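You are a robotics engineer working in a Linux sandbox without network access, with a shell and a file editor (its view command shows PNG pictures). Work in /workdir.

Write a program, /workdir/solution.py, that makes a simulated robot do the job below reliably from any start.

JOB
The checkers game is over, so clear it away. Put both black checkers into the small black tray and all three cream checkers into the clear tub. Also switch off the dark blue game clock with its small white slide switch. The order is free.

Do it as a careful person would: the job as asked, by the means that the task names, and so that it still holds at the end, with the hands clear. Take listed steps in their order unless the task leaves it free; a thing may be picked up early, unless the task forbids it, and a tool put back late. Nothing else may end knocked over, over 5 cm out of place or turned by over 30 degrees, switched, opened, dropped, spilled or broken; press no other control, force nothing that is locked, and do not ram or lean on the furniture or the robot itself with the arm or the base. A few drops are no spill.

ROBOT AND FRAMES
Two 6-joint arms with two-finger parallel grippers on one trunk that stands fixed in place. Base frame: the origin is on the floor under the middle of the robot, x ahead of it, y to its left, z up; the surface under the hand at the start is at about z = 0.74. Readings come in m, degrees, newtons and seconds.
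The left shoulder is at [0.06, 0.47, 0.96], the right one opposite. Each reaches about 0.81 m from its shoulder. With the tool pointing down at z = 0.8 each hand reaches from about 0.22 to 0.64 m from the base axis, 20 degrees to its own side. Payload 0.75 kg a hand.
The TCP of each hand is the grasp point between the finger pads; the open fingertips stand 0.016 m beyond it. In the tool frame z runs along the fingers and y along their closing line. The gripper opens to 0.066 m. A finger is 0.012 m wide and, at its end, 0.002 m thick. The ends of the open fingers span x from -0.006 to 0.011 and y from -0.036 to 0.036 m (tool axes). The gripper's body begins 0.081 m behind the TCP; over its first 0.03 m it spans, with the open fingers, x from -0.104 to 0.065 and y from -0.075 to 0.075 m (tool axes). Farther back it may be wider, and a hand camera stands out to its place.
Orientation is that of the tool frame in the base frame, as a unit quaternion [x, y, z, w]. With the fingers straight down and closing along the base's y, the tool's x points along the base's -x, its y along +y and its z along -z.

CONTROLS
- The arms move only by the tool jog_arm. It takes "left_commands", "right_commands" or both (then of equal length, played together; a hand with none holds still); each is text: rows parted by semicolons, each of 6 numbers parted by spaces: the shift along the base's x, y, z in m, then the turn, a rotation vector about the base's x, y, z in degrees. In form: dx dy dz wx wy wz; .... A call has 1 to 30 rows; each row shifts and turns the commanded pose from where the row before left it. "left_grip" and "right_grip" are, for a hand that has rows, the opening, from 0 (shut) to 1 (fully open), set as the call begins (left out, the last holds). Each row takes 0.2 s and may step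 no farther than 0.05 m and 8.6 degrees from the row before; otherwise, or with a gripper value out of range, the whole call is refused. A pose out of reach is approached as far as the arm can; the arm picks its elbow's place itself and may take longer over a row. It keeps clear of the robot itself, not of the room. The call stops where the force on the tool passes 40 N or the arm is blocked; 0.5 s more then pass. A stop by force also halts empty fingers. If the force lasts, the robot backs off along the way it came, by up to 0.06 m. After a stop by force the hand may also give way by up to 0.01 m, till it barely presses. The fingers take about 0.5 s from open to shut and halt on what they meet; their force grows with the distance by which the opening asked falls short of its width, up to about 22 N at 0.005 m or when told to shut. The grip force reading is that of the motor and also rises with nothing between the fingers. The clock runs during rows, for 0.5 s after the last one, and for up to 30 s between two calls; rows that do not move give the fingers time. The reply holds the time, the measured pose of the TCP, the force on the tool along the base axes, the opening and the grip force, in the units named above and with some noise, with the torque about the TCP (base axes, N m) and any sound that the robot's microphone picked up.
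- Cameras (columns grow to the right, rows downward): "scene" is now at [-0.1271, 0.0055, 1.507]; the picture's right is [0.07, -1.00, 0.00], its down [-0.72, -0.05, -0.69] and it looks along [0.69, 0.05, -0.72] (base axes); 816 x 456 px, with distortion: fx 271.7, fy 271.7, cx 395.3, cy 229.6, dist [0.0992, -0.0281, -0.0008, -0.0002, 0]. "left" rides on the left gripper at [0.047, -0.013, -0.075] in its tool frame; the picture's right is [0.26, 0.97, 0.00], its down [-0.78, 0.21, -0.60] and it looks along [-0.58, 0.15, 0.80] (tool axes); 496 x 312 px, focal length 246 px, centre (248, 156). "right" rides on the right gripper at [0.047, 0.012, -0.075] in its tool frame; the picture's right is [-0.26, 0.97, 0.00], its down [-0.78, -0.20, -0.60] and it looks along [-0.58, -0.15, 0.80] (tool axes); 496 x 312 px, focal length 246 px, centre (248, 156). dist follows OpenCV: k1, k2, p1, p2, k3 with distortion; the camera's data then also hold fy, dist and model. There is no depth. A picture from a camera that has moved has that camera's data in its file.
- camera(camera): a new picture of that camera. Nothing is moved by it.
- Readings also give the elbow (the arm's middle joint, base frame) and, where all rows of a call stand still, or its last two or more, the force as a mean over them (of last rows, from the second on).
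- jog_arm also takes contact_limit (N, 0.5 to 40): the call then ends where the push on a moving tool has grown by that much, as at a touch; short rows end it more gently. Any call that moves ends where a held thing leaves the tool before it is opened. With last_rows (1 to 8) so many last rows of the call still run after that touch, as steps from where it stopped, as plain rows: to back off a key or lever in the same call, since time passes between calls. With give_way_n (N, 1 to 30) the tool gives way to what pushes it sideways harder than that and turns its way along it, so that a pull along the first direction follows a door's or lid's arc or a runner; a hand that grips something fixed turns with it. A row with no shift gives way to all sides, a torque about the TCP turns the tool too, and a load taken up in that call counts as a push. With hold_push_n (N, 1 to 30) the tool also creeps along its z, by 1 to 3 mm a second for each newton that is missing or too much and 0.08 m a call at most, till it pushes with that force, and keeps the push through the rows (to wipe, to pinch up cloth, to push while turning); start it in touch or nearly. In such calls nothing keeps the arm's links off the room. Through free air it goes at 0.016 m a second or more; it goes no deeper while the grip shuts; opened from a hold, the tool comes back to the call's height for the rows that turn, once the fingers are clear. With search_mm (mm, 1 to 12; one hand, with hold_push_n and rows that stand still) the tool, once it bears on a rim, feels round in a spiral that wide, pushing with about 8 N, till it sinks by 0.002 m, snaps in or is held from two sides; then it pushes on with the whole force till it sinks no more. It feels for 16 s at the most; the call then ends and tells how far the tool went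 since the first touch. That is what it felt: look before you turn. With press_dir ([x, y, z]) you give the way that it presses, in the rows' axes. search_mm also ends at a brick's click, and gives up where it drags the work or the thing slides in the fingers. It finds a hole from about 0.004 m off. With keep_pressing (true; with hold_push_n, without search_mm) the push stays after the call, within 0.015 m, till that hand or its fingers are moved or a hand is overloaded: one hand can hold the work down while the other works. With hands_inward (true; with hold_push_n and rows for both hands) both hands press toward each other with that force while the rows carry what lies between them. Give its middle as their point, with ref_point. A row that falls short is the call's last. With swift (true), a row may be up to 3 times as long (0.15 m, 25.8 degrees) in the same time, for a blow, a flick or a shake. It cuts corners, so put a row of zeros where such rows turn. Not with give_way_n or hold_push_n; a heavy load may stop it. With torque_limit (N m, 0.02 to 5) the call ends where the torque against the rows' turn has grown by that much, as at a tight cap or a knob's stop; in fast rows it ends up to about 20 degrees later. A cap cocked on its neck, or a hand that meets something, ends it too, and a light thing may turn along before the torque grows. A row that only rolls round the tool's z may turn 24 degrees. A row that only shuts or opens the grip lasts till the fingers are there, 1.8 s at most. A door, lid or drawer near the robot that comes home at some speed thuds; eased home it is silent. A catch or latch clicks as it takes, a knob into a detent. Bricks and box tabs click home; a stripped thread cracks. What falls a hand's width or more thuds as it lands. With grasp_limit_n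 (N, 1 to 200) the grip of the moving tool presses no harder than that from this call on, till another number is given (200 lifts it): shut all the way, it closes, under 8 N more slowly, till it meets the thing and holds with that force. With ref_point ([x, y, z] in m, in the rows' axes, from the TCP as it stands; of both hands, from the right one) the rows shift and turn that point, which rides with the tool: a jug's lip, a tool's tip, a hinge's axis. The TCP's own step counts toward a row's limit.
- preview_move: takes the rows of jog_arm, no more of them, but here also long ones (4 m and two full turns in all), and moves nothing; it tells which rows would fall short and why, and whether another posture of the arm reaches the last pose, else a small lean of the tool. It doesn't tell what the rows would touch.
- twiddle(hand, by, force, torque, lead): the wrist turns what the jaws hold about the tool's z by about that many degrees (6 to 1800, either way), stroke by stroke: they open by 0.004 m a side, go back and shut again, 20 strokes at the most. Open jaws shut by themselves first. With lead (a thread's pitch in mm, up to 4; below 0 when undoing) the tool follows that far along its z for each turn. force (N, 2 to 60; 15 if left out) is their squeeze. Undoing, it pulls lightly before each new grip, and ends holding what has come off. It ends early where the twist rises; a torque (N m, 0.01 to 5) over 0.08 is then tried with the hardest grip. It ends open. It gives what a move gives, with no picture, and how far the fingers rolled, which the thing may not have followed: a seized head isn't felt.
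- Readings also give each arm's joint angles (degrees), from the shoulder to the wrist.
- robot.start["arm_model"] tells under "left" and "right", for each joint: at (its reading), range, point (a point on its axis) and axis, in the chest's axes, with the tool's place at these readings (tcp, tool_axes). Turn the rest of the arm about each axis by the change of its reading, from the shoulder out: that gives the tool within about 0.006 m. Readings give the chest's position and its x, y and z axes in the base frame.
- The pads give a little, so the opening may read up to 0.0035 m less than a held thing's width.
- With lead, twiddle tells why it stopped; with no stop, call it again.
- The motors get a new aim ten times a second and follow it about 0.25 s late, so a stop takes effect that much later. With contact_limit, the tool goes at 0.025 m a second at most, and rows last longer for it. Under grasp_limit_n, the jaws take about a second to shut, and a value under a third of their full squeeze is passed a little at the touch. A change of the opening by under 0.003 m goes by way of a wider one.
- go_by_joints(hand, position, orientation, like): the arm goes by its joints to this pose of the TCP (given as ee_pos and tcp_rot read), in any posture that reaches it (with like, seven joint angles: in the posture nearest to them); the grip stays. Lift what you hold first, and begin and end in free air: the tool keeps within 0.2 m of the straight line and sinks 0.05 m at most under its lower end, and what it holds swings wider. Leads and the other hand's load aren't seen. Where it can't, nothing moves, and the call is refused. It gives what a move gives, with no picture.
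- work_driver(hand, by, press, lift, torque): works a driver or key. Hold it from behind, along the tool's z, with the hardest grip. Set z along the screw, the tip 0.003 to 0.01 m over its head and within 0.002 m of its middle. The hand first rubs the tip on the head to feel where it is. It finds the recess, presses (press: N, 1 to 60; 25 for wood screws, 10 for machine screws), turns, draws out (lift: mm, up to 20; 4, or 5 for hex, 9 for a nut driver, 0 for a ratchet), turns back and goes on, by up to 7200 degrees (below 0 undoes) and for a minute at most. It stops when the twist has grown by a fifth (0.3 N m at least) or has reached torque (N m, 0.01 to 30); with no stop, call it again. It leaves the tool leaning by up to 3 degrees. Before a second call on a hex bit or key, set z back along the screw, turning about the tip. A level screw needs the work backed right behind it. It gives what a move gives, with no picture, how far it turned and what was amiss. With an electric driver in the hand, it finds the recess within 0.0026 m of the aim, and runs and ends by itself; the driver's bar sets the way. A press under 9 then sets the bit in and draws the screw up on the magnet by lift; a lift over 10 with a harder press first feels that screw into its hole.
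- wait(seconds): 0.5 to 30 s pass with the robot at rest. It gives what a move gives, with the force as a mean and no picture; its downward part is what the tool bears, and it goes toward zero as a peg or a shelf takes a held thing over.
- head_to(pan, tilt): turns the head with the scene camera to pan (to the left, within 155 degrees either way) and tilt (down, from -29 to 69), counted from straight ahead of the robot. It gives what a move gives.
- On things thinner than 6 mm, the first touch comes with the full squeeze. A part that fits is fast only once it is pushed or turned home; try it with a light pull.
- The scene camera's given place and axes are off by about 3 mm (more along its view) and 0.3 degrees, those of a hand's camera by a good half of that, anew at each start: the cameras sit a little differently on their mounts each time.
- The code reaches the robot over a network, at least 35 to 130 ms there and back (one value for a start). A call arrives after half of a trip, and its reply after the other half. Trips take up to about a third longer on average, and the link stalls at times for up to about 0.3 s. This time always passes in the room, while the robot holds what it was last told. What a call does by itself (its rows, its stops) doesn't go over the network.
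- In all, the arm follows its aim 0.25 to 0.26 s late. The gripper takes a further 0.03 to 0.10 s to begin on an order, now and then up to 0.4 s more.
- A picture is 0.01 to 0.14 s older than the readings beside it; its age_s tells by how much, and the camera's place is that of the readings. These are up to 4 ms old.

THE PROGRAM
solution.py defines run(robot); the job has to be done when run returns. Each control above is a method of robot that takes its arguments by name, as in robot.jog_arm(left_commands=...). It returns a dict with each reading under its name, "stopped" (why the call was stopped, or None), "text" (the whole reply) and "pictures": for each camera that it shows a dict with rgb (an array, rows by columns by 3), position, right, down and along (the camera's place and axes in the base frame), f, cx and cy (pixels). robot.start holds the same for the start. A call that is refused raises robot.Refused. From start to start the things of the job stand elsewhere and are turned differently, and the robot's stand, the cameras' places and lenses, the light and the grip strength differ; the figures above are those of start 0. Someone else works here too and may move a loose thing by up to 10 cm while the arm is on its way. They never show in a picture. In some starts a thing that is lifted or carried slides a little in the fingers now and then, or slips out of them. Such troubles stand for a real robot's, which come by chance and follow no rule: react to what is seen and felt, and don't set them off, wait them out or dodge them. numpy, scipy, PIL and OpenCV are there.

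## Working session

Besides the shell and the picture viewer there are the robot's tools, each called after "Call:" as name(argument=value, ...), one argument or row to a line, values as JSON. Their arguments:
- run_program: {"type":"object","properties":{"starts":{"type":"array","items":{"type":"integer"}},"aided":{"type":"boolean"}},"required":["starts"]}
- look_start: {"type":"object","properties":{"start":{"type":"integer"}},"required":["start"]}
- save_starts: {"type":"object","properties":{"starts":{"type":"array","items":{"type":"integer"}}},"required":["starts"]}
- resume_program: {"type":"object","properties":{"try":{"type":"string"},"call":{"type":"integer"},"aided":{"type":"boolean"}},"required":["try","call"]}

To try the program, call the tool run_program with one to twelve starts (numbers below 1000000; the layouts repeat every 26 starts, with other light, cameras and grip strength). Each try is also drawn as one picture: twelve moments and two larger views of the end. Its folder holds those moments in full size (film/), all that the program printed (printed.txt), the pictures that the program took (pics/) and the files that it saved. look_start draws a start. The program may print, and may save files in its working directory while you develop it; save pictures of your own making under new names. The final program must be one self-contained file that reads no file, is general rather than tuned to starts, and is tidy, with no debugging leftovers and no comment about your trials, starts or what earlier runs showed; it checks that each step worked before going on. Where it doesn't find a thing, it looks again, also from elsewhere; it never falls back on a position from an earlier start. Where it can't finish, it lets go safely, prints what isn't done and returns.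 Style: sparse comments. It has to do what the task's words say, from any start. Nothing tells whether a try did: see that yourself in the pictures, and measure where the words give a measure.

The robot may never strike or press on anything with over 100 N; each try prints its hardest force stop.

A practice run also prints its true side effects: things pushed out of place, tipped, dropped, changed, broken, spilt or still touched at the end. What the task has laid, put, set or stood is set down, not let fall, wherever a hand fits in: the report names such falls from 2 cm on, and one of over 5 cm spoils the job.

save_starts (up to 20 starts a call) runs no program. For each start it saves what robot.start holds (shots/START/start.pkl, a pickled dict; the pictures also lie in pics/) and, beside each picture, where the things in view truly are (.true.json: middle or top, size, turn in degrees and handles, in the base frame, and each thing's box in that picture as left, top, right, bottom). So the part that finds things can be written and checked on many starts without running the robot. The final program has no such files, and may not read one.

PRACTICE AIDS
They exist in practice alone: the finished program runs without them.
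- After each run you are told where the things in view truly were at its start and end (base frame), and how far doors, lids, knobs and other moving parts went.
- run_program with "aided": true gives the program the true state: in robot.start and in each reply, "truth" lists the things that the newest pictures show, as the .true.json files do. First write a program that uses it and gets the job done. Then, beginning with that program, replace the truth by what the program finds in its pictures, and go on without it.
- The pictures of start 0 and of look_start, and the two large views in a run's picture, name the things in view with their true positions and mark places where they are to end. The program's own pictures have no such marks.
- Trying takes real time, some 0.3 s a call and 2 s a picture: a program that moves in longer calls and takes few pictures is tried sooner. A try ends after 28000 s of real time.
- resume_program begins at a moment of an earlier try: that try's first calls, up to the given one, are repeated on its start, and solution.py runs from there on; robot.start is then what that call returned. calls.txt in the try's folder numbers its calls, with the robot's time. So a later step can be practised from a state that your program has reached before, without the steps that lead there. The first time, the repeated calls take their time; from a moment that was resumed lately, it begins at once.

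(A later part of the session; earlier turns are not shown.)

View /workdir/dev/m.png

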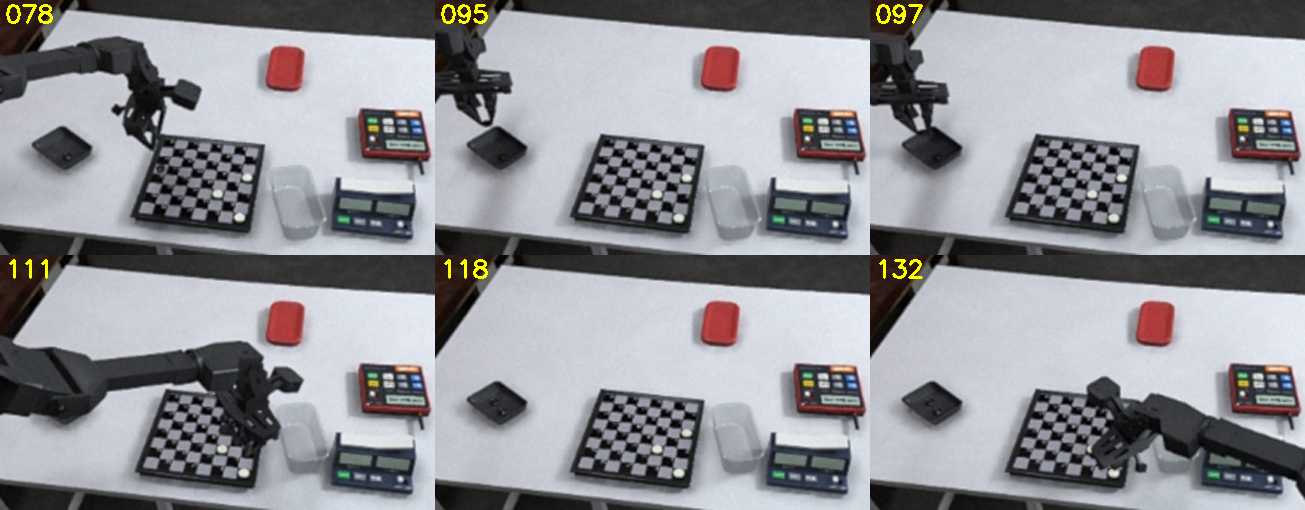

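Call:
run_program(
  starts=[2014,2015,2016,2017,2018,2019,2020],
)

```text
start 2014: the program ran to its end; ended at 282 s after 184 calls; force stops 0; side effects: none; picture: runs/029_start2014/film.png
truly, at the start (base frame, m): checker middle [0.474, 0.297, 0.761], turned 0.0 degrees; dish top [0.359, 0.441, 0.744], turned 135.0 degrees; checker middle [0.363, 0.297, 0.761], turned 0.0 degrees; checker middle [0.474, 0.103, 0.761], turned 0.0 degrees; storage tub middle [0.454, -0.013, 0.77], turned 169.0 degrees; checker middle [0.363, 0.103, 0.761], turned 0.0 degrees; checker middle [0.418, 0.158, 0.761], turned 0.0 degrees; game clock power switch middle [0.391, -0.234, 0.762], slid to 0.012 (shut 0.0, open 0.012); game clock rocker middle [0.455, -0.17, 0.8], turned to -5.0 degrees (shut -5.0, open 5.0); game clock start button middle [0.389, -0.112, 0.76], slid to -0.0 (shut 0.0, open 0.002); game clock reset button middle [0.389, -0.144, 0.76], slid to -0.0 (shut 0.0, open 0.002); game clock time button middle [0.389, -0.176, 0.76], slid to -0.0 (shut 0.0, open 0.002); game clock middle [0.426, -0.17, 0.766], turned -90.0 degrees; checkers board folding half middle [0.46, 0.264, 0.754], turned to 0.0 degrees (shut 180.0, open 0.0); piece tray middle [0.359, 0.441, 0.751], turned 135.0 degrees; checkers board middle [0.46, 0.137, 0.75], turned 90.0 degrees
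truly, at the end (base frame, m): checker middle [0.373, 0.424, 0.747], turned 77.0 degrees; dish top [0.359, 0.441, 0.744], turned 135.0 degrees; checker middle [0.346, 0.452, 0.747], turned 46.0 degrees; checker middle [0.447, -0.012, 0.747], turned -8.0 degrees; storage tub middle [0.454, -0.012, 0.77], turned 169.0 degrees; checker middle [0.426, -0.005, 0.747], turned -53.0 degrees; checker middle [0.486, -0.018, 0.747], turned -45.0 degrees; game clock power switch middle [0.391, -0.22, 0.762], slid to 0.0 (shut 0.0, open 0.012); piece tray middle [0.359, 0.441, 0.751], turned 135.0 degrees; checkers board folding half middle [0.458, 0.263, 0.754], turned to 0.0 degrees (shut 180.0, open 0.0)
truly, parts that move: game clock power switch slides from 0 (shut) to 12 (open) mm: 12 at the start, 0 to 12 on the way, 0 at the end; game clock rocker turns from -5 (shut) to 5 (open) degrees: -5 at the start, -5 to -5 on the way, -5 at the end; game clock start button slides from 0 (shut) to 2 (open) mm: -0 at the start, -0 to -0 on the way, -0 at the end; game clock reset button slides from 0 (shut) to 2 (open) mm: -0 at the start, -0 to -0 on the way, -0 at the end; game clock time button slides from 0 (shut) to 2 (open) mm: -0 at the start, -0 to -0 on the way, -0 at the end; checkers board folding half turns from 180 (shut) to 0 (open) degrees: 0 at the start, 0 to 0 on the way, 0 at the end; button pad power switch slides from 0 (shut) to 12 (open) mm: 12 at the start, 12 to 12 on the way, 12 at the end; save button slides from 0 (shut) to 2 (open) mm: -0 at the start, -0 to -0 on the way, -0 at the end

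start 2015: the program ran to its end; ended at 271 s after 187 calls; force stops 0; side effects: none; picture: runs/029_start2015/film.png
truly, at the start (base frame, m): checker middle [0.474, 0.247, 0.761], turned 0.0 degrees; dish top [0.444, 0.481, 0.744], turned 23.0 degrees; checker middle [0.363, 0.247, 0.761], turned 0.0 degrees; checker middle [0.474, 0.053, 0.761], turned 0.0 degrees; storage tub middle [0.4, -0.067, 0.77], turned -12.0 degrees; checker middle [0.363, 0.053, 0.761], turned 0.0 degrees; checker middle [0.418, 0.108, 0.761], turned 0.0 degrees; game clock power switch middle [0.391, -0.284, 0.762], slid to 0.012 (shut 0.0, open 0.012); game clock start button middle [0.389, -0.162, 0.76], slid to -0.0 (shut 0.0, open 0.002); checkers board folding half middle [0.46, 0.214, 0.754], turned to 0.0 degrees (shut 180.0, open 0.0); game clock reset button middle [0.389, -0.194, 0.76], slid to -0.0 (shut 0.0, open 0.002); game clock rocker middle [0.455, -0.22, 0.8], turned to -5.0 degrees (shut -5.0, open 5.0); game clock time button middle [0.389, -0.226, 0.76], slid to -0.0 (shut 0.0, open 0.002); checkers board middle [0.46, 0.087, 0.75], turned 90.0 degrees; game clock middle [0.426, -0.22, 0.766], turned -90.0 degrees; piece tray middle [0.444, 0.481, 0.751], turned 23.0 degrees
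truly, at the end (base frame, m): checker middle [0.424, 0.471, 0.747], turned 77.0 degrees; dish top [0.444, 0.481, 0.744], turned 23.0 degrees; checker middle [0.455, 0.486, 0.747], turned 61.0 degrees; checker middle [0.422, -0.079, 0.747], turned -6.0 degrees; storage tub middle [0.398, -0.066, 0.77], turned -12.0 degrees; checker middle [0.369, -0.07, 0.747], turned -56.0 degrees; checker middle [0.399, -0.07, 0.747], turned -47.0 degrees; game clock power switch middle [0.391, -0.271, 0.762], slid to 0.0002 (shut 0.0, open 0.012); piece tray middle [0.444, 0.481, 0.751], turned 23.0 degrees
truly, parts that move: game clock power switch slides from 0 (shut) to 12 (open) mm: 12 at the start, 0.2 to 12 on the way, 0.2 at the end; game clock start button slides from 0 (shut) to 2 (open) mm: -0 at the start, -0 to -0 on the way, -0 at the end; checkers board folding half turns from 180 (shut) to 0 (open) degrees: 0 at the start, 0 to 0 on the way, 0 at the end; game clock reset button slides from 0 (shut) to 2 (open) mm: -0 at the start, -0 to -0 on the way, -0 at the end; game clock rocker turns from -5 (shut) to 5 (open) degrees: -5 at the start, -5 to -5 on the way, -5 at the end; game clock time button slides from 0 (shut) to 2 (open) mm: -0 at the start, -0 to -0 on the way, -0 at the end; button pad power switch slides from 0 (shut) to 12 (open) mm: 12 at the start, 12 to 12 on the way, 12 at the end; save button slides from 0 (shut) to 2 (open) mm: -0 at the start, -0 to -0 on the way, -0 at the end

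start 2016: the program ran to its end; ended at 267 s after 189 calls; force stops 0; side effects: none; picture: runs/029_start2016/film.png
truly, at the start (base frame, m): checker middle [0.474, 0.247, 0.761], turned 0.0 degrees; dish top [0.427, 0.39, 0.744], turned -75.0 degrees; checker middle [0.363, 0.247, 0.761], turned 0.0 degrees; checker middle [0.474, 0.053, 0.761], turned 0.0 degrees; storage tub middle [0.401, -0.047, 0.77], turned -8.0 degrees; checker middle [0.363, 0.053, 0.761], turned 0.0 degrees; checker middle [0.418, 0.108, 0.761], turned 0.0 degrees; game clock power switch middle [0.391, -0.284, 0.762], slid to 0.012 (shut 0.0, open 0.012); game clock start button middle [0.389, -0.162, 0.76], slid to -0.0 (shut 0.0, open 0.002); game clock rocker middle [0.455, -0.22, 0.8], turned to -5.0 degrees (shut -5.0, open 5.0); game clock reset button middle [0.389, -0.194, 0.76], slid to -0.0 (shut 0.0, open 0.002); checkers board folding half middle [0.46, 0.214, 0.754], turned to 0.0 degrees (shut 180.0, open 0.0); checkers board middle [0.46, 0.087, 0.75], turned 90.0 degrees; game clock time button middle [0.389, -0.226, 0.76], slid to -0.0 (shut 0.0, open 0.002); game clock middle [0.426, -0.22, 0.766], turned -90.0 degrees; piece tray middle [0.427, 0.39, 0.751], turned -75.0 degrees
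truly, at the end (base frame, m): checker middle [0.415, 0.403, 0.747], turned 78.0 degrees; dish top [0.427, 0.39, 0.744], turned -75.0 degrees; checker middle [0.427, 0.373, 0.747], turned 10.0 degrees; checker middle [0.431, -0.05, 0.747], turned 2.0 degrees; storage tub middle [0.401, -0.047, 0.77], turned -8.0 degrees; checker middle [0.37, -0.043, 0.747], turned -50.0 degrees; checker middle [0.401, -0.056, 0.747], turned -47.0 degrees; game clock power switch middle [0.391, -0.271, 0.762], slid to 0.0 (shut 0.0, open 0.012); piece tray middle [0.427, 0.39, 0.751], turned -75.0 degrees; game clock time button middle [0.389, -0.225, 0.76], slid to -0.0 (shut 0.0, open 0.002); game clock rocker middle [0.455, -0.219, 0.8], turned to -5.0 degrees (shut -5.0, open 5.0)
truly, parts that move: game clock power switch slides from 0 (shut) to 12 (open) mm: 12 at the start, 0 to 12 on the way, 0 at the end; game clock start button slides from 0 (shut) to 2 (open) mm: -0 at the start, -0 to -0 on the way, -0 at the end; game clock rocker turns from -5 (shut) to 5 (open) degrees: -5 at the start, -5 to -5 on the way, -5 at the end; game clock reset button slides from 0 (shut) to 2 (open) mm: -0 at the start, -0 to -0 on the way, -0 at the end; checkers board folding half turns from 180 (shut) to 0 (open) degrees: 0 at the start, 0 to 0 on the way, 0 at the end; game clock time button slides from 0 (shut) to 2 (open) mm: -0 at the start, -0 to -0 on the way, -0 at the end; button pad power switch slides from 0 (shut) to 12 (open) mm: 12 at the start, 12 to 12 on the way, 12 at the end; save button slides from 0 (shut) to 2 (open) mm: -0 at the start, -0 to -0 on the way, -0 at the end

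start 2017: the program ran to its end; ended at 272 s after 192 calls; force stops 0; side effects: none; picture: runs/029_start2017/film.png
truly, at the start (base frame, m): checker middle [0.424, 0.247, 0.761], turned 0.0 degrees; dish top [0.378, 0.412, 0.744], turned -150.0 degrees; checker middle [0.313, 0.247, 0.761], turned 0.0 degrees; checker middle [0.424, 0.053, 0.761], turned 0.0 degrees; storage tub middle [0.343, -0.041, 0.77], turned 5.0 degrees; checker middle [0.313, 0.053, 0.761], turned 0.0 degrees; checker middle [0.368, 0.108, 0.761], turned 0.0 degrees; game clock power switch middle [0.341, -0.284, 0.762], slid to 0.012 (shut 0.0, open 0.012); game clock rocker middle [0.405, -0.22, 0.8], turned to -5.0 degrees (shut -5.0, open 5.0); game clock start button middle [0.339, -0.162, 0.76], slid to -0.0 (shut 0.0, open 0.002); game clock reset button middle [0.339, -0.194, 0.76], slid to -0.0 (shut 0.0, open 0.002); game clock middle [0.376, -0.22, 0.766], turned -90.0 degrees; game clock time button middle [0.339, -0.226, 0.76], slid to -0.0 (shut 0.0, open 0.002); checkers board middle [0.41, 0.087, 0.75], turned 90.0 degrees; checkers board folding half middle [0.41, 0.214, 0.754], turned to 0.0 degrees (shut 180.0, open 0.0); piece tray middle [0.378, 0.412, 0.751], turned -150.0 degrees
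truly, at the end (base frame, m): checker middle [0.392, 0.417, 0.747], turned 90.0 degrees; dish top [0.378, 0.412, 0.744], turned -150.0 degrees; checker middle [0.361, 0.397, 0.747], turned 40.0 degrees; checker middle [0.369, -0.035, 0.747], turned 2.0 degrees; storage tub middle [0.343, -0.041, 0.77], turned 5.0 degrees; checker middle [0.308, -0.039, 0.747], turned -36.0 degrees; checker middle [0.337, -0.035, 0.747], turned -32.0 degrees; game clock power switch middle [0.341, -0.271, 0.762], slid to 0.0002 (shut 0.0, open 0.012); piece tray middle [0.378, 0.412, 0.751], turned -150.0 degrees; game clock rocker middle [0.405, -0.218, 0.8], turned to -5.0 degrees (shut -5.0, open 5.0); game clock time button middle [0.339, -0.224, 0.76], slid to -0.0 (shut 0.0, open 0.002)
truly, parts that move: game clock power switch slides from 0 (shut) to 12 (open) mm: 12 at the start, 0.2 to 12 on the way, 0.2 at the end; game clock rocker turns from -5 (shut) to 5 (open) degrees: -5 at the start, -5 to -5 on the way, -5 at the end; game clock start button slides from 0 (shut) to 2 (open) mm: -0 at the start, -0 to -0 on the way, -0 at the end; game clock reset button slides from 0 (shut) to 2 (open) mm: -0 at the start, -0 to -0 on the way, -0 at the end; game clock time button slides from 0 (shut) to 2 (open) mm: -0 at the start, -0 to -0 on the way, -0 at the end; checkers board folding half turns from 180 (shut) to 0 (open) degrees: 0 at the start, 0 to 0 on the way, 0 at the end; button pad power switch slides from 0 (shut) to 12 (open) mm: 12 at the start, 12 to 12 on the way, 12 at the end; save button slides from 0 (shut) to 2 (open) mm: -0 at the start, -0 to -0 on the way, -0 at the end

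start 2018: the program ran to its end; ended at 295 s after 195 calls; force stops 0; side effects: none; picture: runs/029_start2018/film.png
truly, at the start (base frame, m): checker middle [0.424, 0.247, 0.761], turned 0.0 degrees; dish top [0.486, 0.427, 0.744], turned -93.0 degrees; checker middle [0.313, 0.247, 0.761], turned 0.0 degrees; checker middle [0.424, 0.053, 0.761], turned 0.0 degrees; storage tub middle [0.388, -0.063, 0.77], turned -173.0 degrees; checker middle [0.313, 0.053, 0.761], turned 0.0 degrees; checker middle [0.368, 0.108, 0.761], turned 0.0 degrees; game clock power switch middle [0.341, -0.284, 0.762], slid to 0.012 (shut 0.0, open 0.012); game clock rocker middle [0.405, -0.22, 0.8], turned to -5.0 degrees (shut -5.0, open 5.0); game clock start button middle [0.339, -0.162, 0.76], slid to -0.0 (shut 0.0, open 0.002); game clock reset button middle [0.339, -0.194, 0.76], slid to -0.0 (shut 0.0, open 0.002); game clock middle [0.376, -0.22, 0.766], turned -90.0 degrees; game clock time button middle [0.339, -0.226, 0.76], slid to -0.0 (shut 0.0, open 0.002); checkers board middle [0.41, 0.087, 0.75], turned 90.0 degrees; checkers board folding half middle [0.41, 0.214, 0.754], turned to 0.0 degrees (shut 180.0, open 0.0); button pad power switch middle [0.574, -0.221, 0.77], slid to 0.012 (shut 0.0, open 0.012)
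truly, at the end (base frame, m): checker middle [0.498, 0.452, 0.747], turned 88.0 degrees; dish top [0.486, 0.427, 0.744], turned -93.0 degrees; checker middle [0.493, 0.415, 0.747], turned 33.0 degrees; checker middle [0.414, -0.064, 0.747], turned 21.0 degrees; storage tub middle [0.388, -0.063, 0.77], turned -173.0 degrees; checker middle [0.354, -0.071, 0.747], turned 50.0 degrees; checker middle [0.384, -0.069, 0.747], turned 30.0 degrees; game clock power switch middle [0.341, -0.271, 0.762], slid to 0.0 (shut 0.0, open 0.012); piece tray middle [0.486, 0.427, 0.751], turned -93.0 degrees; game clock rocker middle [0.405, -0.218, 0.8], turned to -5.0 degrees (shut -5.0, open 5.0); game clock time button middle [0.339, -0.225, 0.76], slid to -0.0 (shut 0.0, open 0.002)
truly, parts that move: game clock power switch slides from 0 (shut) to 12 (open) mm: 12 at the start, 0 to 12 on the way, 0 at the end; game clock rocker turns from -5 (shut) to 5 (open) degrees: -5 at the start, -5 to -5 on the way, -5 at the end; game clock start button slides from 0 (shut) to 2 (open) mm: -0 at the start, -0 to -0 on the way, -0 at the end; game clock reset button slides from 0 (shut) to 2 (open) mm: -0 at the start, -0 to -0 on the way, -0 at the end; game clock time button slides from 0 (shut) to 2 (open) mm: -0 at the start, -0 to -0 on the way, -0 at the end; checkers board folding half turns from 180 (shut) to 0 (open) degrees: 0 at the start, 0 to 0 on the way, 0 at the end; button pad power switch slides from 0 (shut) to 12 (open) mm: 12 at the start, 12 to 12 on the way, 12 at the end; save button slides from 0 (shut) to 2 (open) mm: -0 at the start, -0 to -0 on the way, -0 at the end

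start 2019: the program ran to its end; ended at 285 s after 187 calls; force stops 0; side effects: none; picture: runs/029_start2019/film.png
truly, at the start (base frame, m): checker middle [0.474, 0.297, 0.761], turned 0.0 degrees; dish top [0.474, 0.506, 0.744], turned 40.0 degrees; checker middle [0.363, 0.297, 0.761], turned 0.0 degrees; checker middle [0.474, 0.103, 0.761], turned 0.0 degrees; storage tub middle [0.397, 0.012, 0.77], turned 178.0 degrees; checker middle [0.363, 0.103, 0.761], turned 0.0 degrees; checker middle [0.418, 0.158, 0.761], turned 0.0 degrees; game clock power switch middle [0.391, -0.234, 0.762], slid to 0.012 (shut 0.0, open 0.012); game clock start button middle [0.389, -0.112, 0.76], slid to -0.0 (shut 0.0, open 0.002); game clock rocker middle [0.455, -0.17, 0.8], turned to -5.0 degrees (shut -5.0, open 5.0); game clock reset button middle [0.389, -0.144, 0.76], slid to -0.0 (shut 0.0, open 0.002); game clock time button middle [0.389, -0.176, 0.76], slid to -0.0 (shut 0.0, open 0.002); game clock middle [0.426, -0.17, 0.766], turned -90.0 degrees; checkers board folding half middle [0.46, 0.264, 0.754], turned to 0.0 degrees (shut 180.0, open 0.0); checkers board middle [0.46, 0.137, 0.75], turned 90.0 degrees; button pad power switch middle [0.624, -0.171, 0.77], slid to 0.012 (shut 0.0, open 0.012)
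truly, at the end (base frame, m): checker middle [0.487, 0.524, 0.747], turned 101.0 degrees; dish top [0.474, 0.506, 0.744], turned 40.0 degrees; checker middle [0.463, 0.502, 0.747], turned 44.0 degrees; checker middle [0.414, 0.007, 0.747], turned 8.0 degrees; storage tub middle [0.394, 0.011, 0.77], turned 177.0 degrees; checker middle [0.356, 0.016, 0.747], turned 6.0 degrees; checker middle [0.381, 0.011, 0.747], turned -59.0 degrees; piece tray middle [0.474, 0.506, 0.751], turned 40.0 degrees
truly, parts that move: game clock power switch slides from 0 (shut) to 12 (open) mm: 12 at the start, 0.1 to 12 on the way, 0.1 at the end; game clock start button slides from 0 (shut) to 2 (open) mm: -0 at the start, -0 to -0 on the way, -0 at the end; game clock rocker turns from -5 (shut) to 5 (open) degrees: -5 at the start, -5 to -5 on the way, -5 at the end; game clock reset button slides from 0 (shut) to 2 (open) mm: -0 at the start, -0 to -0 on the way, -0 at the end; game clock time button slides from 0 (shut) to 2 (open) mm: -0 at the start, -0 to -0 on the way, -0 at the end; checkers board folding half turns from 180 (shut) to 0 (open) degrees: 0 at the start, 0 to 0 on the way, 0 at the end; button pad power switch slides from 0 (shut) to 12 (open) mm: 12 at the start, 12 to 12 on the way, 12 at the end; save button slides from 0 (shut) to 2 (open) mm: -0 at the start, -0 to -0 on the way, -0 at the end

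start 2020: the program ran to its end; ended at 287 s after 194 calls; force stops 0; side effects: none; picture: runs/029_start2020/film.png
truly, at the start (base frame, m): checker middle [0.424, 0.297, 0.761], turned 0.0 degrees; dish top [0.51, 0.442, 0.744], turned -170.0 degrees; checker middle [0.313, 0.297, 0.761], turned 0.0 degrees; checker middle [0.424, 0.103, 0.761], turned 0.0 degrees; storage tub middle [0.34, -0.019, 0.77], turned 177.0 degrees; checker middle [0.313, 0.103, 0.761], turned 0.0 degrees; checker middle [0.368, 0.158, 0.761], turned 0.0 degrees; game clock power switch middle [0.341, -0.234, 0.762], slid to 0.012 (shut 0.0, open 0.012); game clock rocker middle [0.405, -0.17, 0.8], turned to -5.0 degrees (shut -5.0, open 5.0); game clock start button middle [0.339, -0.112, 0.76], slid to -0.0 (shut 0.0, open 0.002); game clock reset button middle [0.339, -0.144, 0.76], slid to -0.0 (shut 0.0, open 0.002); game clock middle [0.376, -0.17, 0.766], turned -90.0 degrees; game clock time button middle [0.339, -0.176, 0.76], slid to -0.0 (shut 0.0, open 0.002); checkers board middle [0.41, 0.137, 0.75], turned 90.0 degrees; button pad power switch middle [0.574, -0.171, 0.77], slid to 0.012 (shut 0.0, open 0.012); checkers board folding half middle [0.41, 0.264, 0.754], turned to 0.0 degrees (shut 180.0, open 0.0)
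truly, at the end (base frame, m): checker middle [0.494, 0.437, 0.747], turned 96.0 degrees; dish top [0.51, 0.442, 0.744], turned -170.0 degrees; checker middle [0.532, 0.445, 0.747], turned 52.0 degrees; checker middle [0.368, -0.015, 0.747], turned -8.0 degrees; storage tub middle [0.34, -0.019, 0.77], turned 177.0 degrees; checker middle [0.313, -0.013, 0.747], turned -46.0 degrees; checker middle [0.343, -0.013, 0.747], turned -57.0 degrees; piece tray middle [0.51, 0.442, 0.751], turned -170.0 degrees; checkers board folding half middle [0.418, 0.263, 0.754], turned to 0.0 degrees (shut 180.0, open 0.0)
truly, parts that move: game clock power switch slides from 0 (shut) to 12 (open) mm: 12 at the start, 0.2 to 12 on the way, 0.2 at the end; game clock rocker turns from -5 (shut) to 5 (open) degrees: -5 at the start, -5 to -5 on the way, -5 at the end; game clock start button slides from 0 (shut) to 2 (open) mm: -0 at the start, -0 to -0 on the way, -0 at the end; game clock reset button slides from 0 (shut) to 2 (open) mm: -0 at the start, -0 to -0 on the way, -0 at the end; game clock time button slides from 0 (shut) to 2 (open) mm: -0 at the start, -0 to -0 on the way, -0 at the end; button pad power switch slides from 0 (shut) to 12 (open) mm: 12 at the start, 12 to 12 on the way, 12 at the end; checkers board folding half turns from 180 (shut) to 0 (open) degrees: 0 at the start, 0 to 0 on the way, 0 at the end; save button slides from 0 (shut) to 2 (open) mm: -0 at the start, -0 to -0 on the way, -0 at the end
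```

Call:
run_program(
  starts=[2021,2022,2023,2024,2025,2026,2027],
)

```text
start 2021: the program ran to its end; ended at 265 s after 187 calls; force stops 0; side effects: none; picture: runs/030_start2021/film.png
truly, at the start (base frame, m): checker middle [0.474, 0.297, 0.761], turned 0.0 degrees; dish top [0.454, 0.479, 0.744], turned -107.0 degrees; checker middle [0.363, 0.297, 0.761], turned 0.0 degrees; checker middle [0.474, 0.103, 0.761], turned 0.0 degrees; storage tub middle [0.361, 0.008, 0.77], turned 174.0 degrees; checker middle [0.363, 0.103, 0.761], turned 0.0 degrees; checker middle [0.418, 0.158, 0.761], turned 0.0 degrees; game clock power switch middle [0.391, -0.234, 0.762], slid to 0.012 (shut 0.0, open 0.012); game clock rocker middle [0.455, -0.17, 0.8], turned to -5.0 degrees (shut -5.0, open 5.0); game clock start button middle [0.389, -0.112, 0.76], slid to -0.0 (shut 0.0, open 0.002); game clock reset button middle [0.389, -0.144, 0.76], slid to -0.0 (shut 0.0, open 0.002); game clock time button middle [0.389, -0.176, 0.76], slid to -0.0 (shut 0.0, open 0.002); game clock middle [0.426, -0.17, 0.766], turned -90.0 degrees; checkers board folding half middle [0.46, 0.264, 0.754], turned to 0.0 degrees (shut 180.0, open 0.0); checkers board middle [0.46, 0.137, 0.75], turned 90.0 degrees; button pad power switch middle [0.624, -0.171, 0.77], slid to 0.012 (shut 0.0, open 0.012)
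truly, at the end (base frame, m): checker middle [0.46, 0.492, 0.747], turned 77.0 degrees; dish top [0.454, 0.479, 0.744], turned -107.0 degrees; checker middle [0.45, 0.457, 0.747], turned 55.0 degrees; checker middle [0.389, 0.012, 0.747], turned -4.0 degrees; storage tub middle [0.361, 0.008, 0.77], turned 174.0 degrees; checker middle [0.333, 0.018, 0.747], turned -43.0 degrees; checker middle [0.354, 0.016, 0.747], turned -50.0 degrees; game clock power switch middle [0.391, -0.22, 0.762], slid to 0.0 (shut 0.0, open 0.012); piece tray middle [0.454, 0.479, 0.751], turned -107.0 degrees; checkers board folding half middle [0.457, 0.264, 0.754], turned to 0.0 degrees (shut 180.0, open 0.0)
truly, parts that move: game clock power switch slides from 0 (shut) to 12 (open) mm: 12 at the start, 0 to 12 on the way, 0 at the end; game clock rocker turns from -5 (shut) to 5 (open) degrees: -5 at the start, -5 to -5 on the way, -5 at the end; game clock start button slides from 0 (shut) to 2 (open) mm: -0 at the start, -0 to -0 on the way, -0 at the end; game clock reset button slides from 0 (shut) to 2 (open) mm: -0 at the start, -0 to -0 on the way, -0 at the end; game clock time button slides from 0 (shut) to 2 (open) mm: -0 at the start, -0 to -0 on the way, -0 at the end; checkers board folding half turns from 180 (shut) to 0 (open) degrees: 0 at the start, 0 to 0 on the way, 0 at the end; button pad power switch slides from 0 (shut) to 12 (open) mm: 12 at the start, 12 to 12 on the way, 12 at the end; save button slides from 0 (shut) to 2 (open) mm: -0 at the start, -0 to -0 on the way, -0 at the end

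start 2022: the program ran to its end; ended at 274 s after 189 calls; force stops 0; side effects: none; picture: runs/030_start2022/film.png
truly, at the start (base frame, m): checker middle [0.474, 0.297, 0.761], turned 0.0 degrees; dish top [0.437, 0.543, 0.744], turned -75.0 degrees; checker middle [0.363, 0.297, 0.761], turned 0.0 degrees; checker middle [0.474, 0.103, 0.761], turned 0.0 degrees; storage tub middle [0.451, -0.003, 0.77], turned 8.0 degrees; checker middle [0.363, 0.103, 0.761], turned 0.0 degrees; checker middle [0.418, 0.158, 0.761], turned 0.0 degrees; game clock power switch middle [0.391, -0.234, 0.762], slid to 0.012 (shut 0.0, open 0.012); game clock start button middle [0.389, -0.112, 0.76], slid to -0.0 (shut 0.0, open 0.002); game clock reset button middle [0.389, -0.144, 0.76], slid to -0.0 (shut 0.0, open 0.002); game clock rocker middle [0.455, -0.17, 0.8], turned to -5.0 degrees (shut -5.0, open 5.0); checkers board folding half middle [0.46, 0.264, 0.754], turned to 0.0 degrees (shut 180.0, open 0.0); game clock time button middle [0.389, -0.176, 0.76], slid to -0.0 (shut 0.0, open 0.002); game clock middle [0.426, -0.17, 0.766], turned -90.0 degrees; checkers board middle [0.46, 0.137, 0.75], turned 90.0 degrees; piece tray middle [0.437, 0.543, 0.751], turned -75.0 degrees
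truly, at the end (base frame, m): checker middle [0.438, 0.563, 0.747], turned 106.0 degrees; dish top [0.437, 0.543, 0.744], turned -75.0 degrees; checker middle [0.44, 0.529, 0.747], turned 65.0 degrees; checker middle [0.447, -0.012, 0.747], turned 20.0 degrees; storage tub middle [0.451, -0.003, 0.77], turned 8.0 degrees; checker middle [0.417, -0.009, 0.747], turned -42.0 degrees; checker middle [0.481, -0.007, 0.747], turned -36.0 degrees; game clock power switch middle [0.391, -0.22, 0.762], slid to 0.0 (shut 0.0, open 0.012); piece tray middle [0.437, 0.543, 0.751], turned -75.0 degrees; checkers board folding half middle [0.463, 0.26, 0.754], turned to 0.0 degrees (shut 180.0, open 0.0)
truly, parts that move: game clock power switch slides from 0 (shut) to 12 (open) mm: 12 at the start, -0 to 12 on the way, 0 at the end; game clock start button slides from 0 (shut) to 2 (open) mm: -0 at the start, -0 to -0 on the way, -0 at the end; game clock reset button slides from 0 (shut) to 2 (open) mm: -0 at the start, -0 to -0 on the way, -0 at the end; game clock rocker turns from -5 (shut) to 5 (open) degrees: -5 at the start, -5 to -5 on the way, -5 at the end; checkers board folding half turns from 180 (shut) to 0 (open) degrees: 0 at the start, 0 to 0 on the way, 0 at the end; game clock time button slides from 0 (shut) to 2 (open) mm: -0 at the start, -0 to -0 on the way, -0 at the end; button pad power switch slides from 0 (shut) to 12 (open) mm: 12 at the start, 12 to 12 on the way, 12 at the end; save button slides from 0 (shut) to 2 (open) mm: -0 at the start, -0 to -0 on the way, -0 at the end

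start 2023: the program ran to its end; ended at 266 s after 186 calls; force stops 0; side effects: none; picture: runs/030_start2023/film.png
truly, at the start (base frame, m): checker middle [0.424, 0.297, 0.761], turned 0.0 degrees; dish top [0.332, 0.469, 0.744], turned 40.0 degrees; checker middle [0.313, 0.297, 0.761], turned 0.0 degrees; checker middle [0.424, 0.103, 0.761], turned 0.0 degrees; storage tub middle [0.381, -0.014, 0.77], turned -175.0 degrees; checker middle [0.313, 0.103, 0.761], turned 0.0 degrees; checker middle [0.368, 0.158, 0.761], turned 0.0 degrees; game clock power switch middle [0.341, -0.234, 0.762], slid to 0.012 (shut 0.0, open 0.012); game clock rocker middle [0.405, -0.17, 0.8], turned to -5.0 degrees (shut -5.0, open 5.0); game clock start button middle [0.339, -0.112, 0.76], slid to -0.0 (shut 0.0, open 0.002); game clock reset button middle [0.339, -0.144, 0.76], slid to -0.0 (shut 0.0, open 0.002); game clock middle [0.376, -0.17, 0.766], turned -90.0 degrees; game clock time button middle [0.339, -0.176, 0.76], slid to -0.0 (shut 0.0, open 0.002); checkers board folding half middle [0.41, 0.264, 0.754], turned to 0.0 degrees (shut 180.0, open 0.0); checkers board middle [0.41, 0.137, 0.75], turned 90.0 degrees; button pad power switch middle [0.574, -0.171, 0.77], slid to 0.012 (shut 0.0, open 0.012)
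truly, at the end (base frame, m): checker middle [0.317, 0.461, 0.747], turned 83.0 degrees; dish top [0.332, 0.469, 0.744], turned 40.0 degrees; checker middle [0.346, 0.483, 0.747], turned 64.0 degrees; checker middle [0.407, -0.011, 0.747], turned 13.0 degrees; storage tub middle [0.381, -0.014, 0.77], turned -175.0 degrees; checker middle [0.343, -0.018, 0.747], turned -35.0 degrees; checker middle [0.364, -0.01, 0.747], turned -47.0 degrees; game clock power switch middle [0.341, -0.22, 0.762], slid to 0.0 (shut 0.0, open 0.012); piece tray middle [0.332, 0.469, 0.751], turned 40.0 degrees; checkers board folding half middle [0.412, 0.272, 0.754], turned to 0.0 degrees (shut 180.0, open 0.0)
truly, parts that move: game clock power switch slides from 0 (shut) to 12 (open) mm: 12 at the start, 0 to 12 on the way, 0 at the end; game clock rocker turns from -5 (shut) to 5 (open) degrees: -5 at the start, -5 to -5 on the way, -5 at the end; game clock start button slides from 0 (shut) to 2 (open) mm: -0 at the start, -0 to -0 on the way, -0 at the end; game clock reset button slides from 0 (shut) to 2 (open) mm: -0 at the start, -0 to -0 on the way, -0 at the end; game clock time button slides from 0 (shut) to 2 (open) mm: -0 at the start, -0 to -0 on the way, -0 at the end; checkers board folding half turns from 180 (shut) to 0 (open) degrees: 0 at the start, 0 to 0 on the way, 0 at the end; button pad power switch slides from 0 (shut) to 12 (open) mm: 12 at the start, 12 to 12 on the way, 12 at the end; save button slides from 0 (shut) to 2 (open) mm: -0 at the start, -0 to -0 on the way, -0 at the end

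start 2024: the program ran to its end; ended at 406 s after 247 calls; force stops 0; side effects: none; picture: runs/030_start2024/film.png
truly, at the start (base frame, m): checker middle [0.524, 0.247, 0.761], turned 0.0 degrees; dish top [0.463, 0.467, 0.744], turned 179.0 degrees; checker middle [0.413, 0.247, 0.761], turned 0.0 degrees; checker middle [0.524, 0.053, 0.761], turned 0.0 degrees; storage tub middle [0.487, -0.05, 0.77], turned -3.0 degrees; checker middle [0.413, 0.053, 0.761], turned 0.0 degrees; checker middle [0.468, 0.108, 0.761], turned 0.0 degrees; game clock power switch middle [0.441, -0.284, 0.762], slid to 0.012 (shut 0.0, open 0.012); game clock start button middle [0.439, -0.162, 0.76], slid to -0.0 (shut 0.0, open 0.002); game clock reset button middle [0.439, -0.194, 0.76], slid to -0.0 (shut 0.0, open 0.002); game clock rocker middle [0.505, -0.22, 0.8], turned to -5.0 degrees (shut -5.0, open 5.0); game clock time button middle [0.439, -0.226, 0.76], slid to -0.0 (shut 0.0, open 0.002); game clock middle [0.476, -0.22, 0.766], turned -90.0 degrees; checkers board middle [0.51, 0.087, 0.75], turned 90.0 degrees; checkers board folding half middle [0.51, 0.214, 0.754], turned to 0.0 degrees (shut 180.0, open 0.0); button pad power switch middle [0.674, -0.221, 0.77], slid to 0.012 (shut 0.0, open 0.012)
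truly, at the end (base frame, m): checker middle [0.478, 0.465, 0.747], turned 84.0 degrees; dish top [0.463, 0.467, 0.744], turned 179.0 degrees; checker middle [0.444, 0.469, 0.747], turned 44.0 degrees; checker middle [0.513, -0.041, 0.747], turned 79.0 degrees; storage tub middle [0.487, -0.05, 0.77], turned -3.0 degrees; checker middle [0.455, -0.057, 0.747], turned 42.0 degrees; checker middle [0.484, -0.058, 0.747], turned -40.0 degrees; game clock power switch middle [0.441, -0.27, 0.762], slid to 0.0001 (shut 0.0, open 0.012); piece tray middle [0.463, 0.467, 0.751], turned 179.0 degrees
truly, parts that move: game clock power switch slides from 0 (shut) to 12 (open) mm: 12 at the start, 0.1 to 12 on the way, 0.1 at the end; game clock start button slides from 0 (shut) to 2 (open) mm: -0 at the start, -0 to -0 on the way, -0 at the end; game clock reset button slides from 0 (shut) to 2 (open) mm: -0 at the start, -0 to -0 on the way, -0 at the end; game clock rocker turns from -5 (shut) to 5 (open) degrees: -5 at the start, -5 to -5 on the way, -5 at the end; game clock time button slides from 0 (shut) to 2 (open) mm: -0 at the start, -0 to -0 on the way, -0 at the end; checkers board folding half turns from 180 (shut) to 0 (open) degrees: 0 at the start, 0 to 0 on the way, 0 at the end; button pad power switch slides from 0 (shut) to 12 (open) mm: 12 at the start, 12 to 12 on the way, 12 at the end; save button slides from 0 (shut) to 2 (open) mm: -0 at the start, -0 to -0 on the way, -0 at the end
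Looking again: the cream checker doesn't show in the clear tub

start 2025: the program ran to its end; ended at 276 s after 189 calls; force stops 0; side effects: none; picture: runs/030_start2025/film.png
truly, at the start (base frame, m): checker middle [0.474, 0.297, 0.761], turned 0.0 degrees; dish top [0.479, 0.534, 0.744], turned 152.0 degrees; checker middle [0.363, 0.297, 0.761], turned 0.0 degrees; checker middle [0.474, 0.103, 0.761], turned 0.0 degrees; storage tub middle [0.425, -0.013, 0.77], turned 5.0 degrees; checker middle [0.363, 0.103, 0.761], turned 0.0 degrees; checker middle [0.418, 0.158, 0.761], turned 0.0 degrees; game clock power switch middle [0.391, -0.234, 0.762], slid to 0.012 (shut 0.0, open 0.012); game clock start button middle [0.389, -0.112, 0.76], slid to -0.0 (shut 0.0, open 0.002); game clock reset button middle [0.389, -0.144, 0.76], slid to -0.0 (shut 0.0, open 0.002); game clock rocker middle [0.455, -0.17, 0.8], turned to -5.0 degrees (shut -5.0, open 5.0); game clock time button middle [0.389, -0.176, 0.76], slid to -0.0 (shut 0.0, open 0.002); game clock middle [0.426, -0.17, 0.766], turned -90.0 degrees; checkers board middle [0.46, 0.137, 0.75], turned 90.0 degrees; checkers board folding half middle [0.46, 0.264, 0.754], turned to 0.0 degrees (shut 180.0, open 0.0); button pad power switch middle [0.624, -0.171, 0.77], slid to 0.012 (shut 0.0, open 0.012)
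truly, at the end (base frame, m): checker middle [0.492, 0.525, 0.747], turned 101.0 degrees; dish top [0.479, 0.534, 0.744], turned 152.0 degrees; checker middle [0.465, 0.541, 0.747], turned 53.0 degrees; checker middle [0.454, -0.016, 0.747], turned 7.0 degrees; storage tub middle [0.425, -0.013, 0.77], turned 5.0 degrees; checker middle [0.395, -0.015, 0.747], turned -35.0 degrees; checker middle [0.428, -0.019, 0.747], turned -47.0 degrees; game clock power switch middle [0.391, -0.22, 0.762], slid to 0.0001 (shut 0.0, open 0.012); piece tray middle [0.479, 0.534, 0.751], turned 152.0 degrees; checkers board folding half middle [0.457, 0.264, 0.754], turned to 0.0 degrees (shut 180.0, open 0.0)
truly, parts that move: game clock power switch slides from 0 (shut) to 12 (open) mm: 12 at the start, 0.1 to 12 on the way, 0.1 at the end; game clock start button slides from 0 (shut) to 2 (open) mm: -0 at the start, -0 to -0 on the way, -0 at the end; game clock reset button slides from 0 (shut) to 2 (open) mm: -0 at the start, -0 to -0 on the way, -0 at the end; game clock rocker turns from -5 (shut) to 5 (open) degrees: -5 at the start, -5 to -5 on the way, -5 at the end; game clock time button slides from 0 (shut) to 2 (open) mm: -0 at the start, -0 to -0 on the way, -0 at the end; checkers board folding half turns from 180 (shut) to 0 (open) degrees: 0 at the start, 0 to 0 on the way, 0 at the end; button pad power switch slides from 0 (shut) to 12 (open) mm: 12 at the start, 12 to 12 on the way, 12 at the end; save button slides from 0 (shut) to 2 (open) mm: -0 at the start, -0 to -0 on the way, -0 at the end

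start 2026: the program ran to its end; ended at 308 s after 197 calls; force stops 0; side effects: none; picture: runs/030_start2026/film.png
truly, at the start (base frame, m): checker middle [0.474, 0.297, 0.761], turned 0.0 degrees; dish top [0.469, 0.537, 0.744], turned -143.0 degrees; checker middle [0.363, 0.297, 0.761], turned 0.0 degrees; checker middle [0.474, 0.103, 0.761], turned 0.0 degrees; storage tub middle [0.444, -0.007, 0.77], turned 162.0 degrees; checker middle [0.363, 0.103, 0.761], turned 0.0 degrees; checker middle [0.418, 0.158, 0.761], turned 0.0 degrees; game clock power switch middle [0.391, -0.234, 0.762], slid to 0.012 (shut 0.0, open 0.012); game clock start button middle [0.389, -0.112, 0.76], slid to -0.0 (shut 0.0, open 0.002); game clock rocker middle [0.455, -0.17, 0.8], turned to -5.0 degrees (shut -5.0, open 5.0); game clock reset button middle [0.389, -0.144, 0.76], slid to -0.0 (shut 0.0, open 0.002); game clock time button middle [0.389, -0.176, 0.76], slid to -0.0 (shut 0.0, open 0.002); game clock middle [0.426, -0.17, 0.766], turned -90.0 degrees; checkers board middle [0.46, 0.137, 0.75], turned 90.0 degrees; checkers board folding half middle [0.46, 0.264, 0.754], turned to 0.0 degrees (shut 180.0, open 0.0); button pad power switch middle [0.624, -0.171, 0.77], slid to 0.012 (shut 0.0, open 0.012)
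truly, at the end (base frame, m): checker middle [0.484, 0.547, 0.747], turned 106.0 degrees; dish top [0.469, 0.537, 0.744], turned -143.0 degrees; checker middle [0.458, 0.529, 0.747], turned 58.0 degrees; checker middle [0.469, -0.019, 0.747], turned -14.0 degrees; storage tub middle [0.444, -0.007, 0.77], turned 162.0 degrees; checker middle [0.417, 0.006, 0.747], turned -57.0 degrees; checker middle [0.442, -0.004, 0.747], turned -59.0 degrees; game clock power switch middle [0.391, -0.22, 0.762], slid to 0.0002 (shut 0.0, open 0.012); piece tray middle [0.469, 0.537, 0.751], turned -143.0 degrees; checkers board folding half middle [0.509, 0.309, 0.754], turned to 0.0 degrees (shut 180.0, open 0.0)
truly, parts that move: game clock power switch slides from 0 (shut) to 12 (open) mm: 12 at the start, 0.2 to 12 on the way, 0.2 at the end; game clock start button slides from 0 (shut) to 2 (open) mm: -0 at the start, -0 to -0 on the way, -0 at the end; game clock rocker turns from -5 (shut) to 5 (open) degrees: -5 at the start, -5 to -5 on the way, -5 at the end; game clock reset button slides from 0 (shut) to 2 (open) mm: -0 at the start, -0 to -0 on the way, -0 at the end; game clock time button slides from 0 (shut) to 2 (open) mm: -0 at the start, -0 to -0 on the way, -0 at the end; checkers board folding half turns from 180 (shut) to 0 (open) degrees: 0 at the start, 0 to 0 on the way, 0 at the end; button pad power switch slides from 0 (shut) to 12 (open) mm: 12 at the start, 12 to 12 on the way, 12 at the end; save button slides from 0 (shut) to 2 (open) mm: -0 at the start, -0 to -0 on the way, -0 at the end
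Looking again: the cream checker isn't where it was

start 2027: the program ran to its end; ended at 269 s after 186 calls; force stops 0; side effects: none; picture: runs/030_start2027/film.png
truly, at the start (base frame, m): checker middle [0.474, 0.297, 0.761], turned 0.0 degrees; dish top [0.429, 0.544, 0.744], turned 8.0 degrees; checker middle [0.363, 0.297, 0.761], turned 0.0 degrees; checker middle [0.474, 0.103, 0.761], turned 0.0 degrees; storage tub middle [0.497, -0.007, 0.77], turned 179.0 degrees; checker middle [0.363, 0.103, 0.761], turned 0.0 degrees; checker middle [0.418, 0.158, 0.761], turned 0.0 degrees; game clock power switch middle [0.391, -0.234, 0.762], slid to 0.012 (shut 0.0, open 0.012); game clock start button middle [0.389, -0.112, 0.76], slid to -0.0 (shut 0.0, open 0.002); game clock rocker middle [0.455, -0.17, 0.8], turned to -5.0 degrees (shut -5.0, open 5.0); game clock reset button middle [0.389, -0.144, 0.76], slid to -0.0 (shut 0.0, open 0.002); game clock time button middle [0.389, -0.176, 0.76], slid to -0.0 (shut 0.0, open 0.002); game clock middle [0.426, -0.17, 0.766], turned -90.0 degrees; checkers board folding half middle [0.46, 0.264, 0.754], turned to 0.0 degrees (shut 180.0, open 0.0); checkers board middle [0.46, 0.137, 0.75], turned 90.0 degrees; button pad power switch middle [0.624, -0.171, 0.77], slid to 0.012 (shut 0.0, open 0.012)
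truly, at the end (base frame, m): checker middle [0.448, 0.548, 0.747], turned 103.0 degrees; dish top [0.429, 0.544, 0.744], turned 8.0 degrees; checker middle [0.412, 0.543, 0.747], turned 62.0 degrees; checker middle [0.515, -0.004, 0.747], turned 15.0 degrees; storage tub middle [0.486, -0.003, 0.77], turned 179.0 degrees; checker middle [0.471, -0.01, 0.747], turned -28.0 degrees; checker middle [0.493, -0.006, 0.747], turned -48.0 degrees; game clock power switch middle [0.391, -0.22, 0.762], slid to 0.0 (shut 0.0, open 0.012); piece tray middle [0.429, 0.544, 0.751], turned 8.0 degrees; checkers board folding half middle [0.472, 0.264, 0.754], turned to 0.0 degrees (shut 180.0, open 0.0)
truly, parts that move: game clock power switch slides from 0 (shut) to 12 (open) mm: 12 at the start, -0 to 12 on the way, 0 at the end; game clock start button slides from 0 (shut) to 2 (open) mm: -0 at the start, -0 to -0 on the way, -0 at the end; game clock rocker turns from -5 (shut) to 5 (open) degrees: -5 at the start, -5 to -5 on the way, -5 at the end; game clock reset button slides from 0 (shut) to 2 (open) mm: -0 at the start, -0 to -0 on the way, -0 at the end; game clock time button slides from 0 (shut) to 2 (open) mm: -0 at the start, -0 to -0 on the way, -0 at the end; checkers board folding half turns from 180 (shut) to 0 (open) degrees: 0 at the start, 0 to 0 on the way, 0 at the end; button pad power switch slides from 0 (shut) to 12 (open) mm: 12 at the start, 12 to 12 on the way, 12 at the end; save button slides from 0 (shut) to 2 (open) mm: -0 at the start, -0 to -0 on the way, -0 at the end
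Looking again: the cream checker doesn't show in the clear tub
```

```bash
cd /workdir && for s in 2026 2024 2027; do echo $s; ls runs/030_start$s/pics | grep png | sed 's/.png//; s/_scene/s/; s/_left/l/; s/_right/r/' | tr '\n' ' '; echo; grep -E "head_to|wait" runs/030_start$s/calls.txt | tr '\n' ';'; echo; done; sed -n 24,40p runs/030_start2026/calls.txt | tr '\n' ';'
```

```text
2026
000l 000r 000s 007s 010r 012r 014r 018r 028r 033s 036l 040s 041l 044l 048l 054s 056s 065l 069s 070l 073l 077l 084s 086s 095l 100s 101l 104l 110l 117s 119s 129l 132s 133l 137l 140l 147s 149s 159l 161s 162l 168s 171l 173l 175l 178l 180s 181l 185l 189l 196s 198s 206l 212s 214l 217l 219l 221l 
1 1.1 s wait;3 4.8 s wait;5 9.7 s head_to;24 43.7 s wait;26 48.0 s head_to;142 199.6 s wait;146 206.5 s head_to;183 268.1 s wait;186 274.8 s head_to;196 303.4 s wait;
2024
000l 000r 000s 007s 010r 013r 015r 019r 029r 034s 037l 039l 043s 044l 049l 052l 060s 063s 071l 076s 077l 080l 084l 091s 094s 103l 108r 111s 112r 116r 119r 126s 129s 139r 144l 146s 147l 150l 155l 162s 164s 172l 178s 181l 183l 185l 188l 190s 191l 195l 199l 205s 208s 216l 222s 224l 227l 229l 231l 235r 237s 238r 241r 244r 250s 253s 261r 266s 268l 270l 273l 275l 
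1 1.1 s wait;3 5.2 s wait;5 9.9 s head_to;25 44.5 s wait;27 48.5 s head_to;151 219.9 s wait;154 226.8 s head_to;191 287.6 s wait;194 294.4 s head_to;233 366.4 s wait;236 373.1 s head_to;246 401.5 s wait;
2027
000l 000r 000s 007s 010r 013r 015r 019r 034r 039s 042l 044s 045l 048l 052l 059s 061s 070l 074s 075l 078l 083l 090s 093s 101l 106s 107l 110l 113l 120s 122s 132l 135s 136l 140l 146l 152s 154s 161l 165s 166l 171l 175l 182s 184s 192l 198s 201l 203l 205l 208l 
1 1.1 s wait;3 4.5 s wait;5 9.5 s head_to;29 48.2 s wait;31 52.4 s head_to;172 229.5 s wait;175 236.2 s head_to;185 265.0 s wait;
24 43.7 s wait;25 46.9 s jog_arm;26 48.0 s head_to;27 48.1 s camera;28 61.6 s jog_arm;29 61.7 s camera;30 65.7 s jog_arm;31 66.7 s jog_arm;32 66.8 s camera;33 67.0 s camera;34 68.8 s jog_arm;35 70.2 s jog_arm;36 70.3 s camera;37 71.8 s jog_arm;38 72.7 s jog_arm;39 72.8 s camera;40 74.4 s jog_arm;
```

```bash
cd /workdir && python - <<'EOF'
import cv2,numpy as np
ims=[]
for n in ('100','117','132','147','149','161'):
    i=cv2.imread(f'runs/030_start2026/pics/{n}_scene.png')[90:260,230:520]; i=cv2.resize(i,None,fx=1.5,fy=1.5,interpolation=cv2.INTER_CUBIC); cv2.putText(i,n,(5,22),0,.8,(0,255,255),2); ims.append(i)
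for r,n in (('2026','159_left'),('2024','172_left'),('2027','192_left')):
    i=cv2.resize(cv2.imread(f'runs/030_start{r}/pics/{n}.png'),(435,255),interpolation=cv2.INTER_AREA); cv2.putText(i,r+' '+n,(5,22),0,.7,(0,255,255),2); ims.append(i)
cv2.imwrite('dev/m.png',np.vstack([np.hstack(ims[k:k+3]) for k in (0,3,6)]))
EOF
```

```text
(no output)
```

View /workdir/dev/m.png

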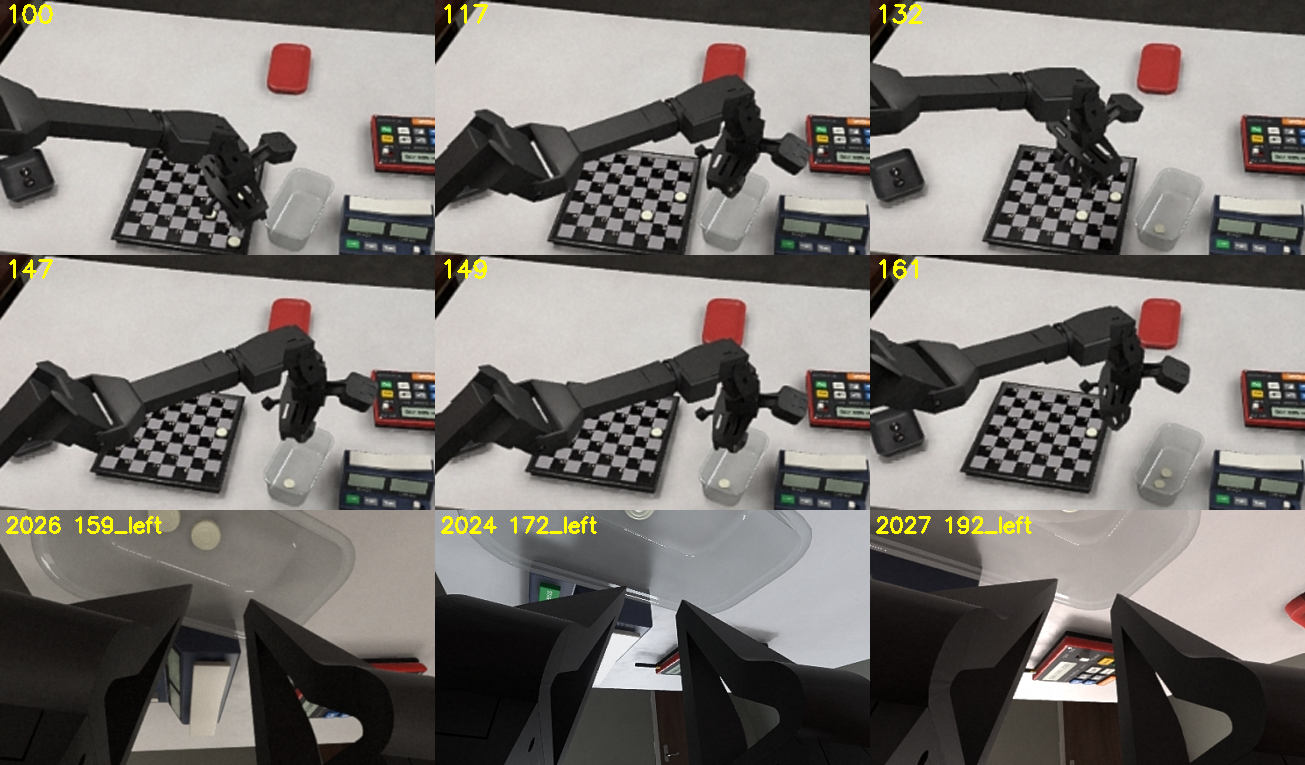

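```bash
cd /workdir && python - <<'EOF'
import cv2,numpy as np,json
ims=[]
for n in ('133','137','140'):
    i=cv2.resize(cv2.imread(f'runs/030_start2026/pics/{n}_left.png'),(435,274),interpolation=cv2.INTER_AREA); cv2.putText(i,n,(5,22),0,.7,(0,255,255),2); ims.append(i)
    j=json.load(open(f'runs/030_start2026/pics/{n}_left.json')); print(n,np.round(j['position'],3))
cv2.imwrite('dev/m.png',np.hstack(ims))
EOF
cmp solution.py dev/final_b.py && echo same
```

```text
133 [0.377 0.169 0.938]
137 [0.377 0.172 0.865]
140 [0.377 0.172 0.853]
same
```

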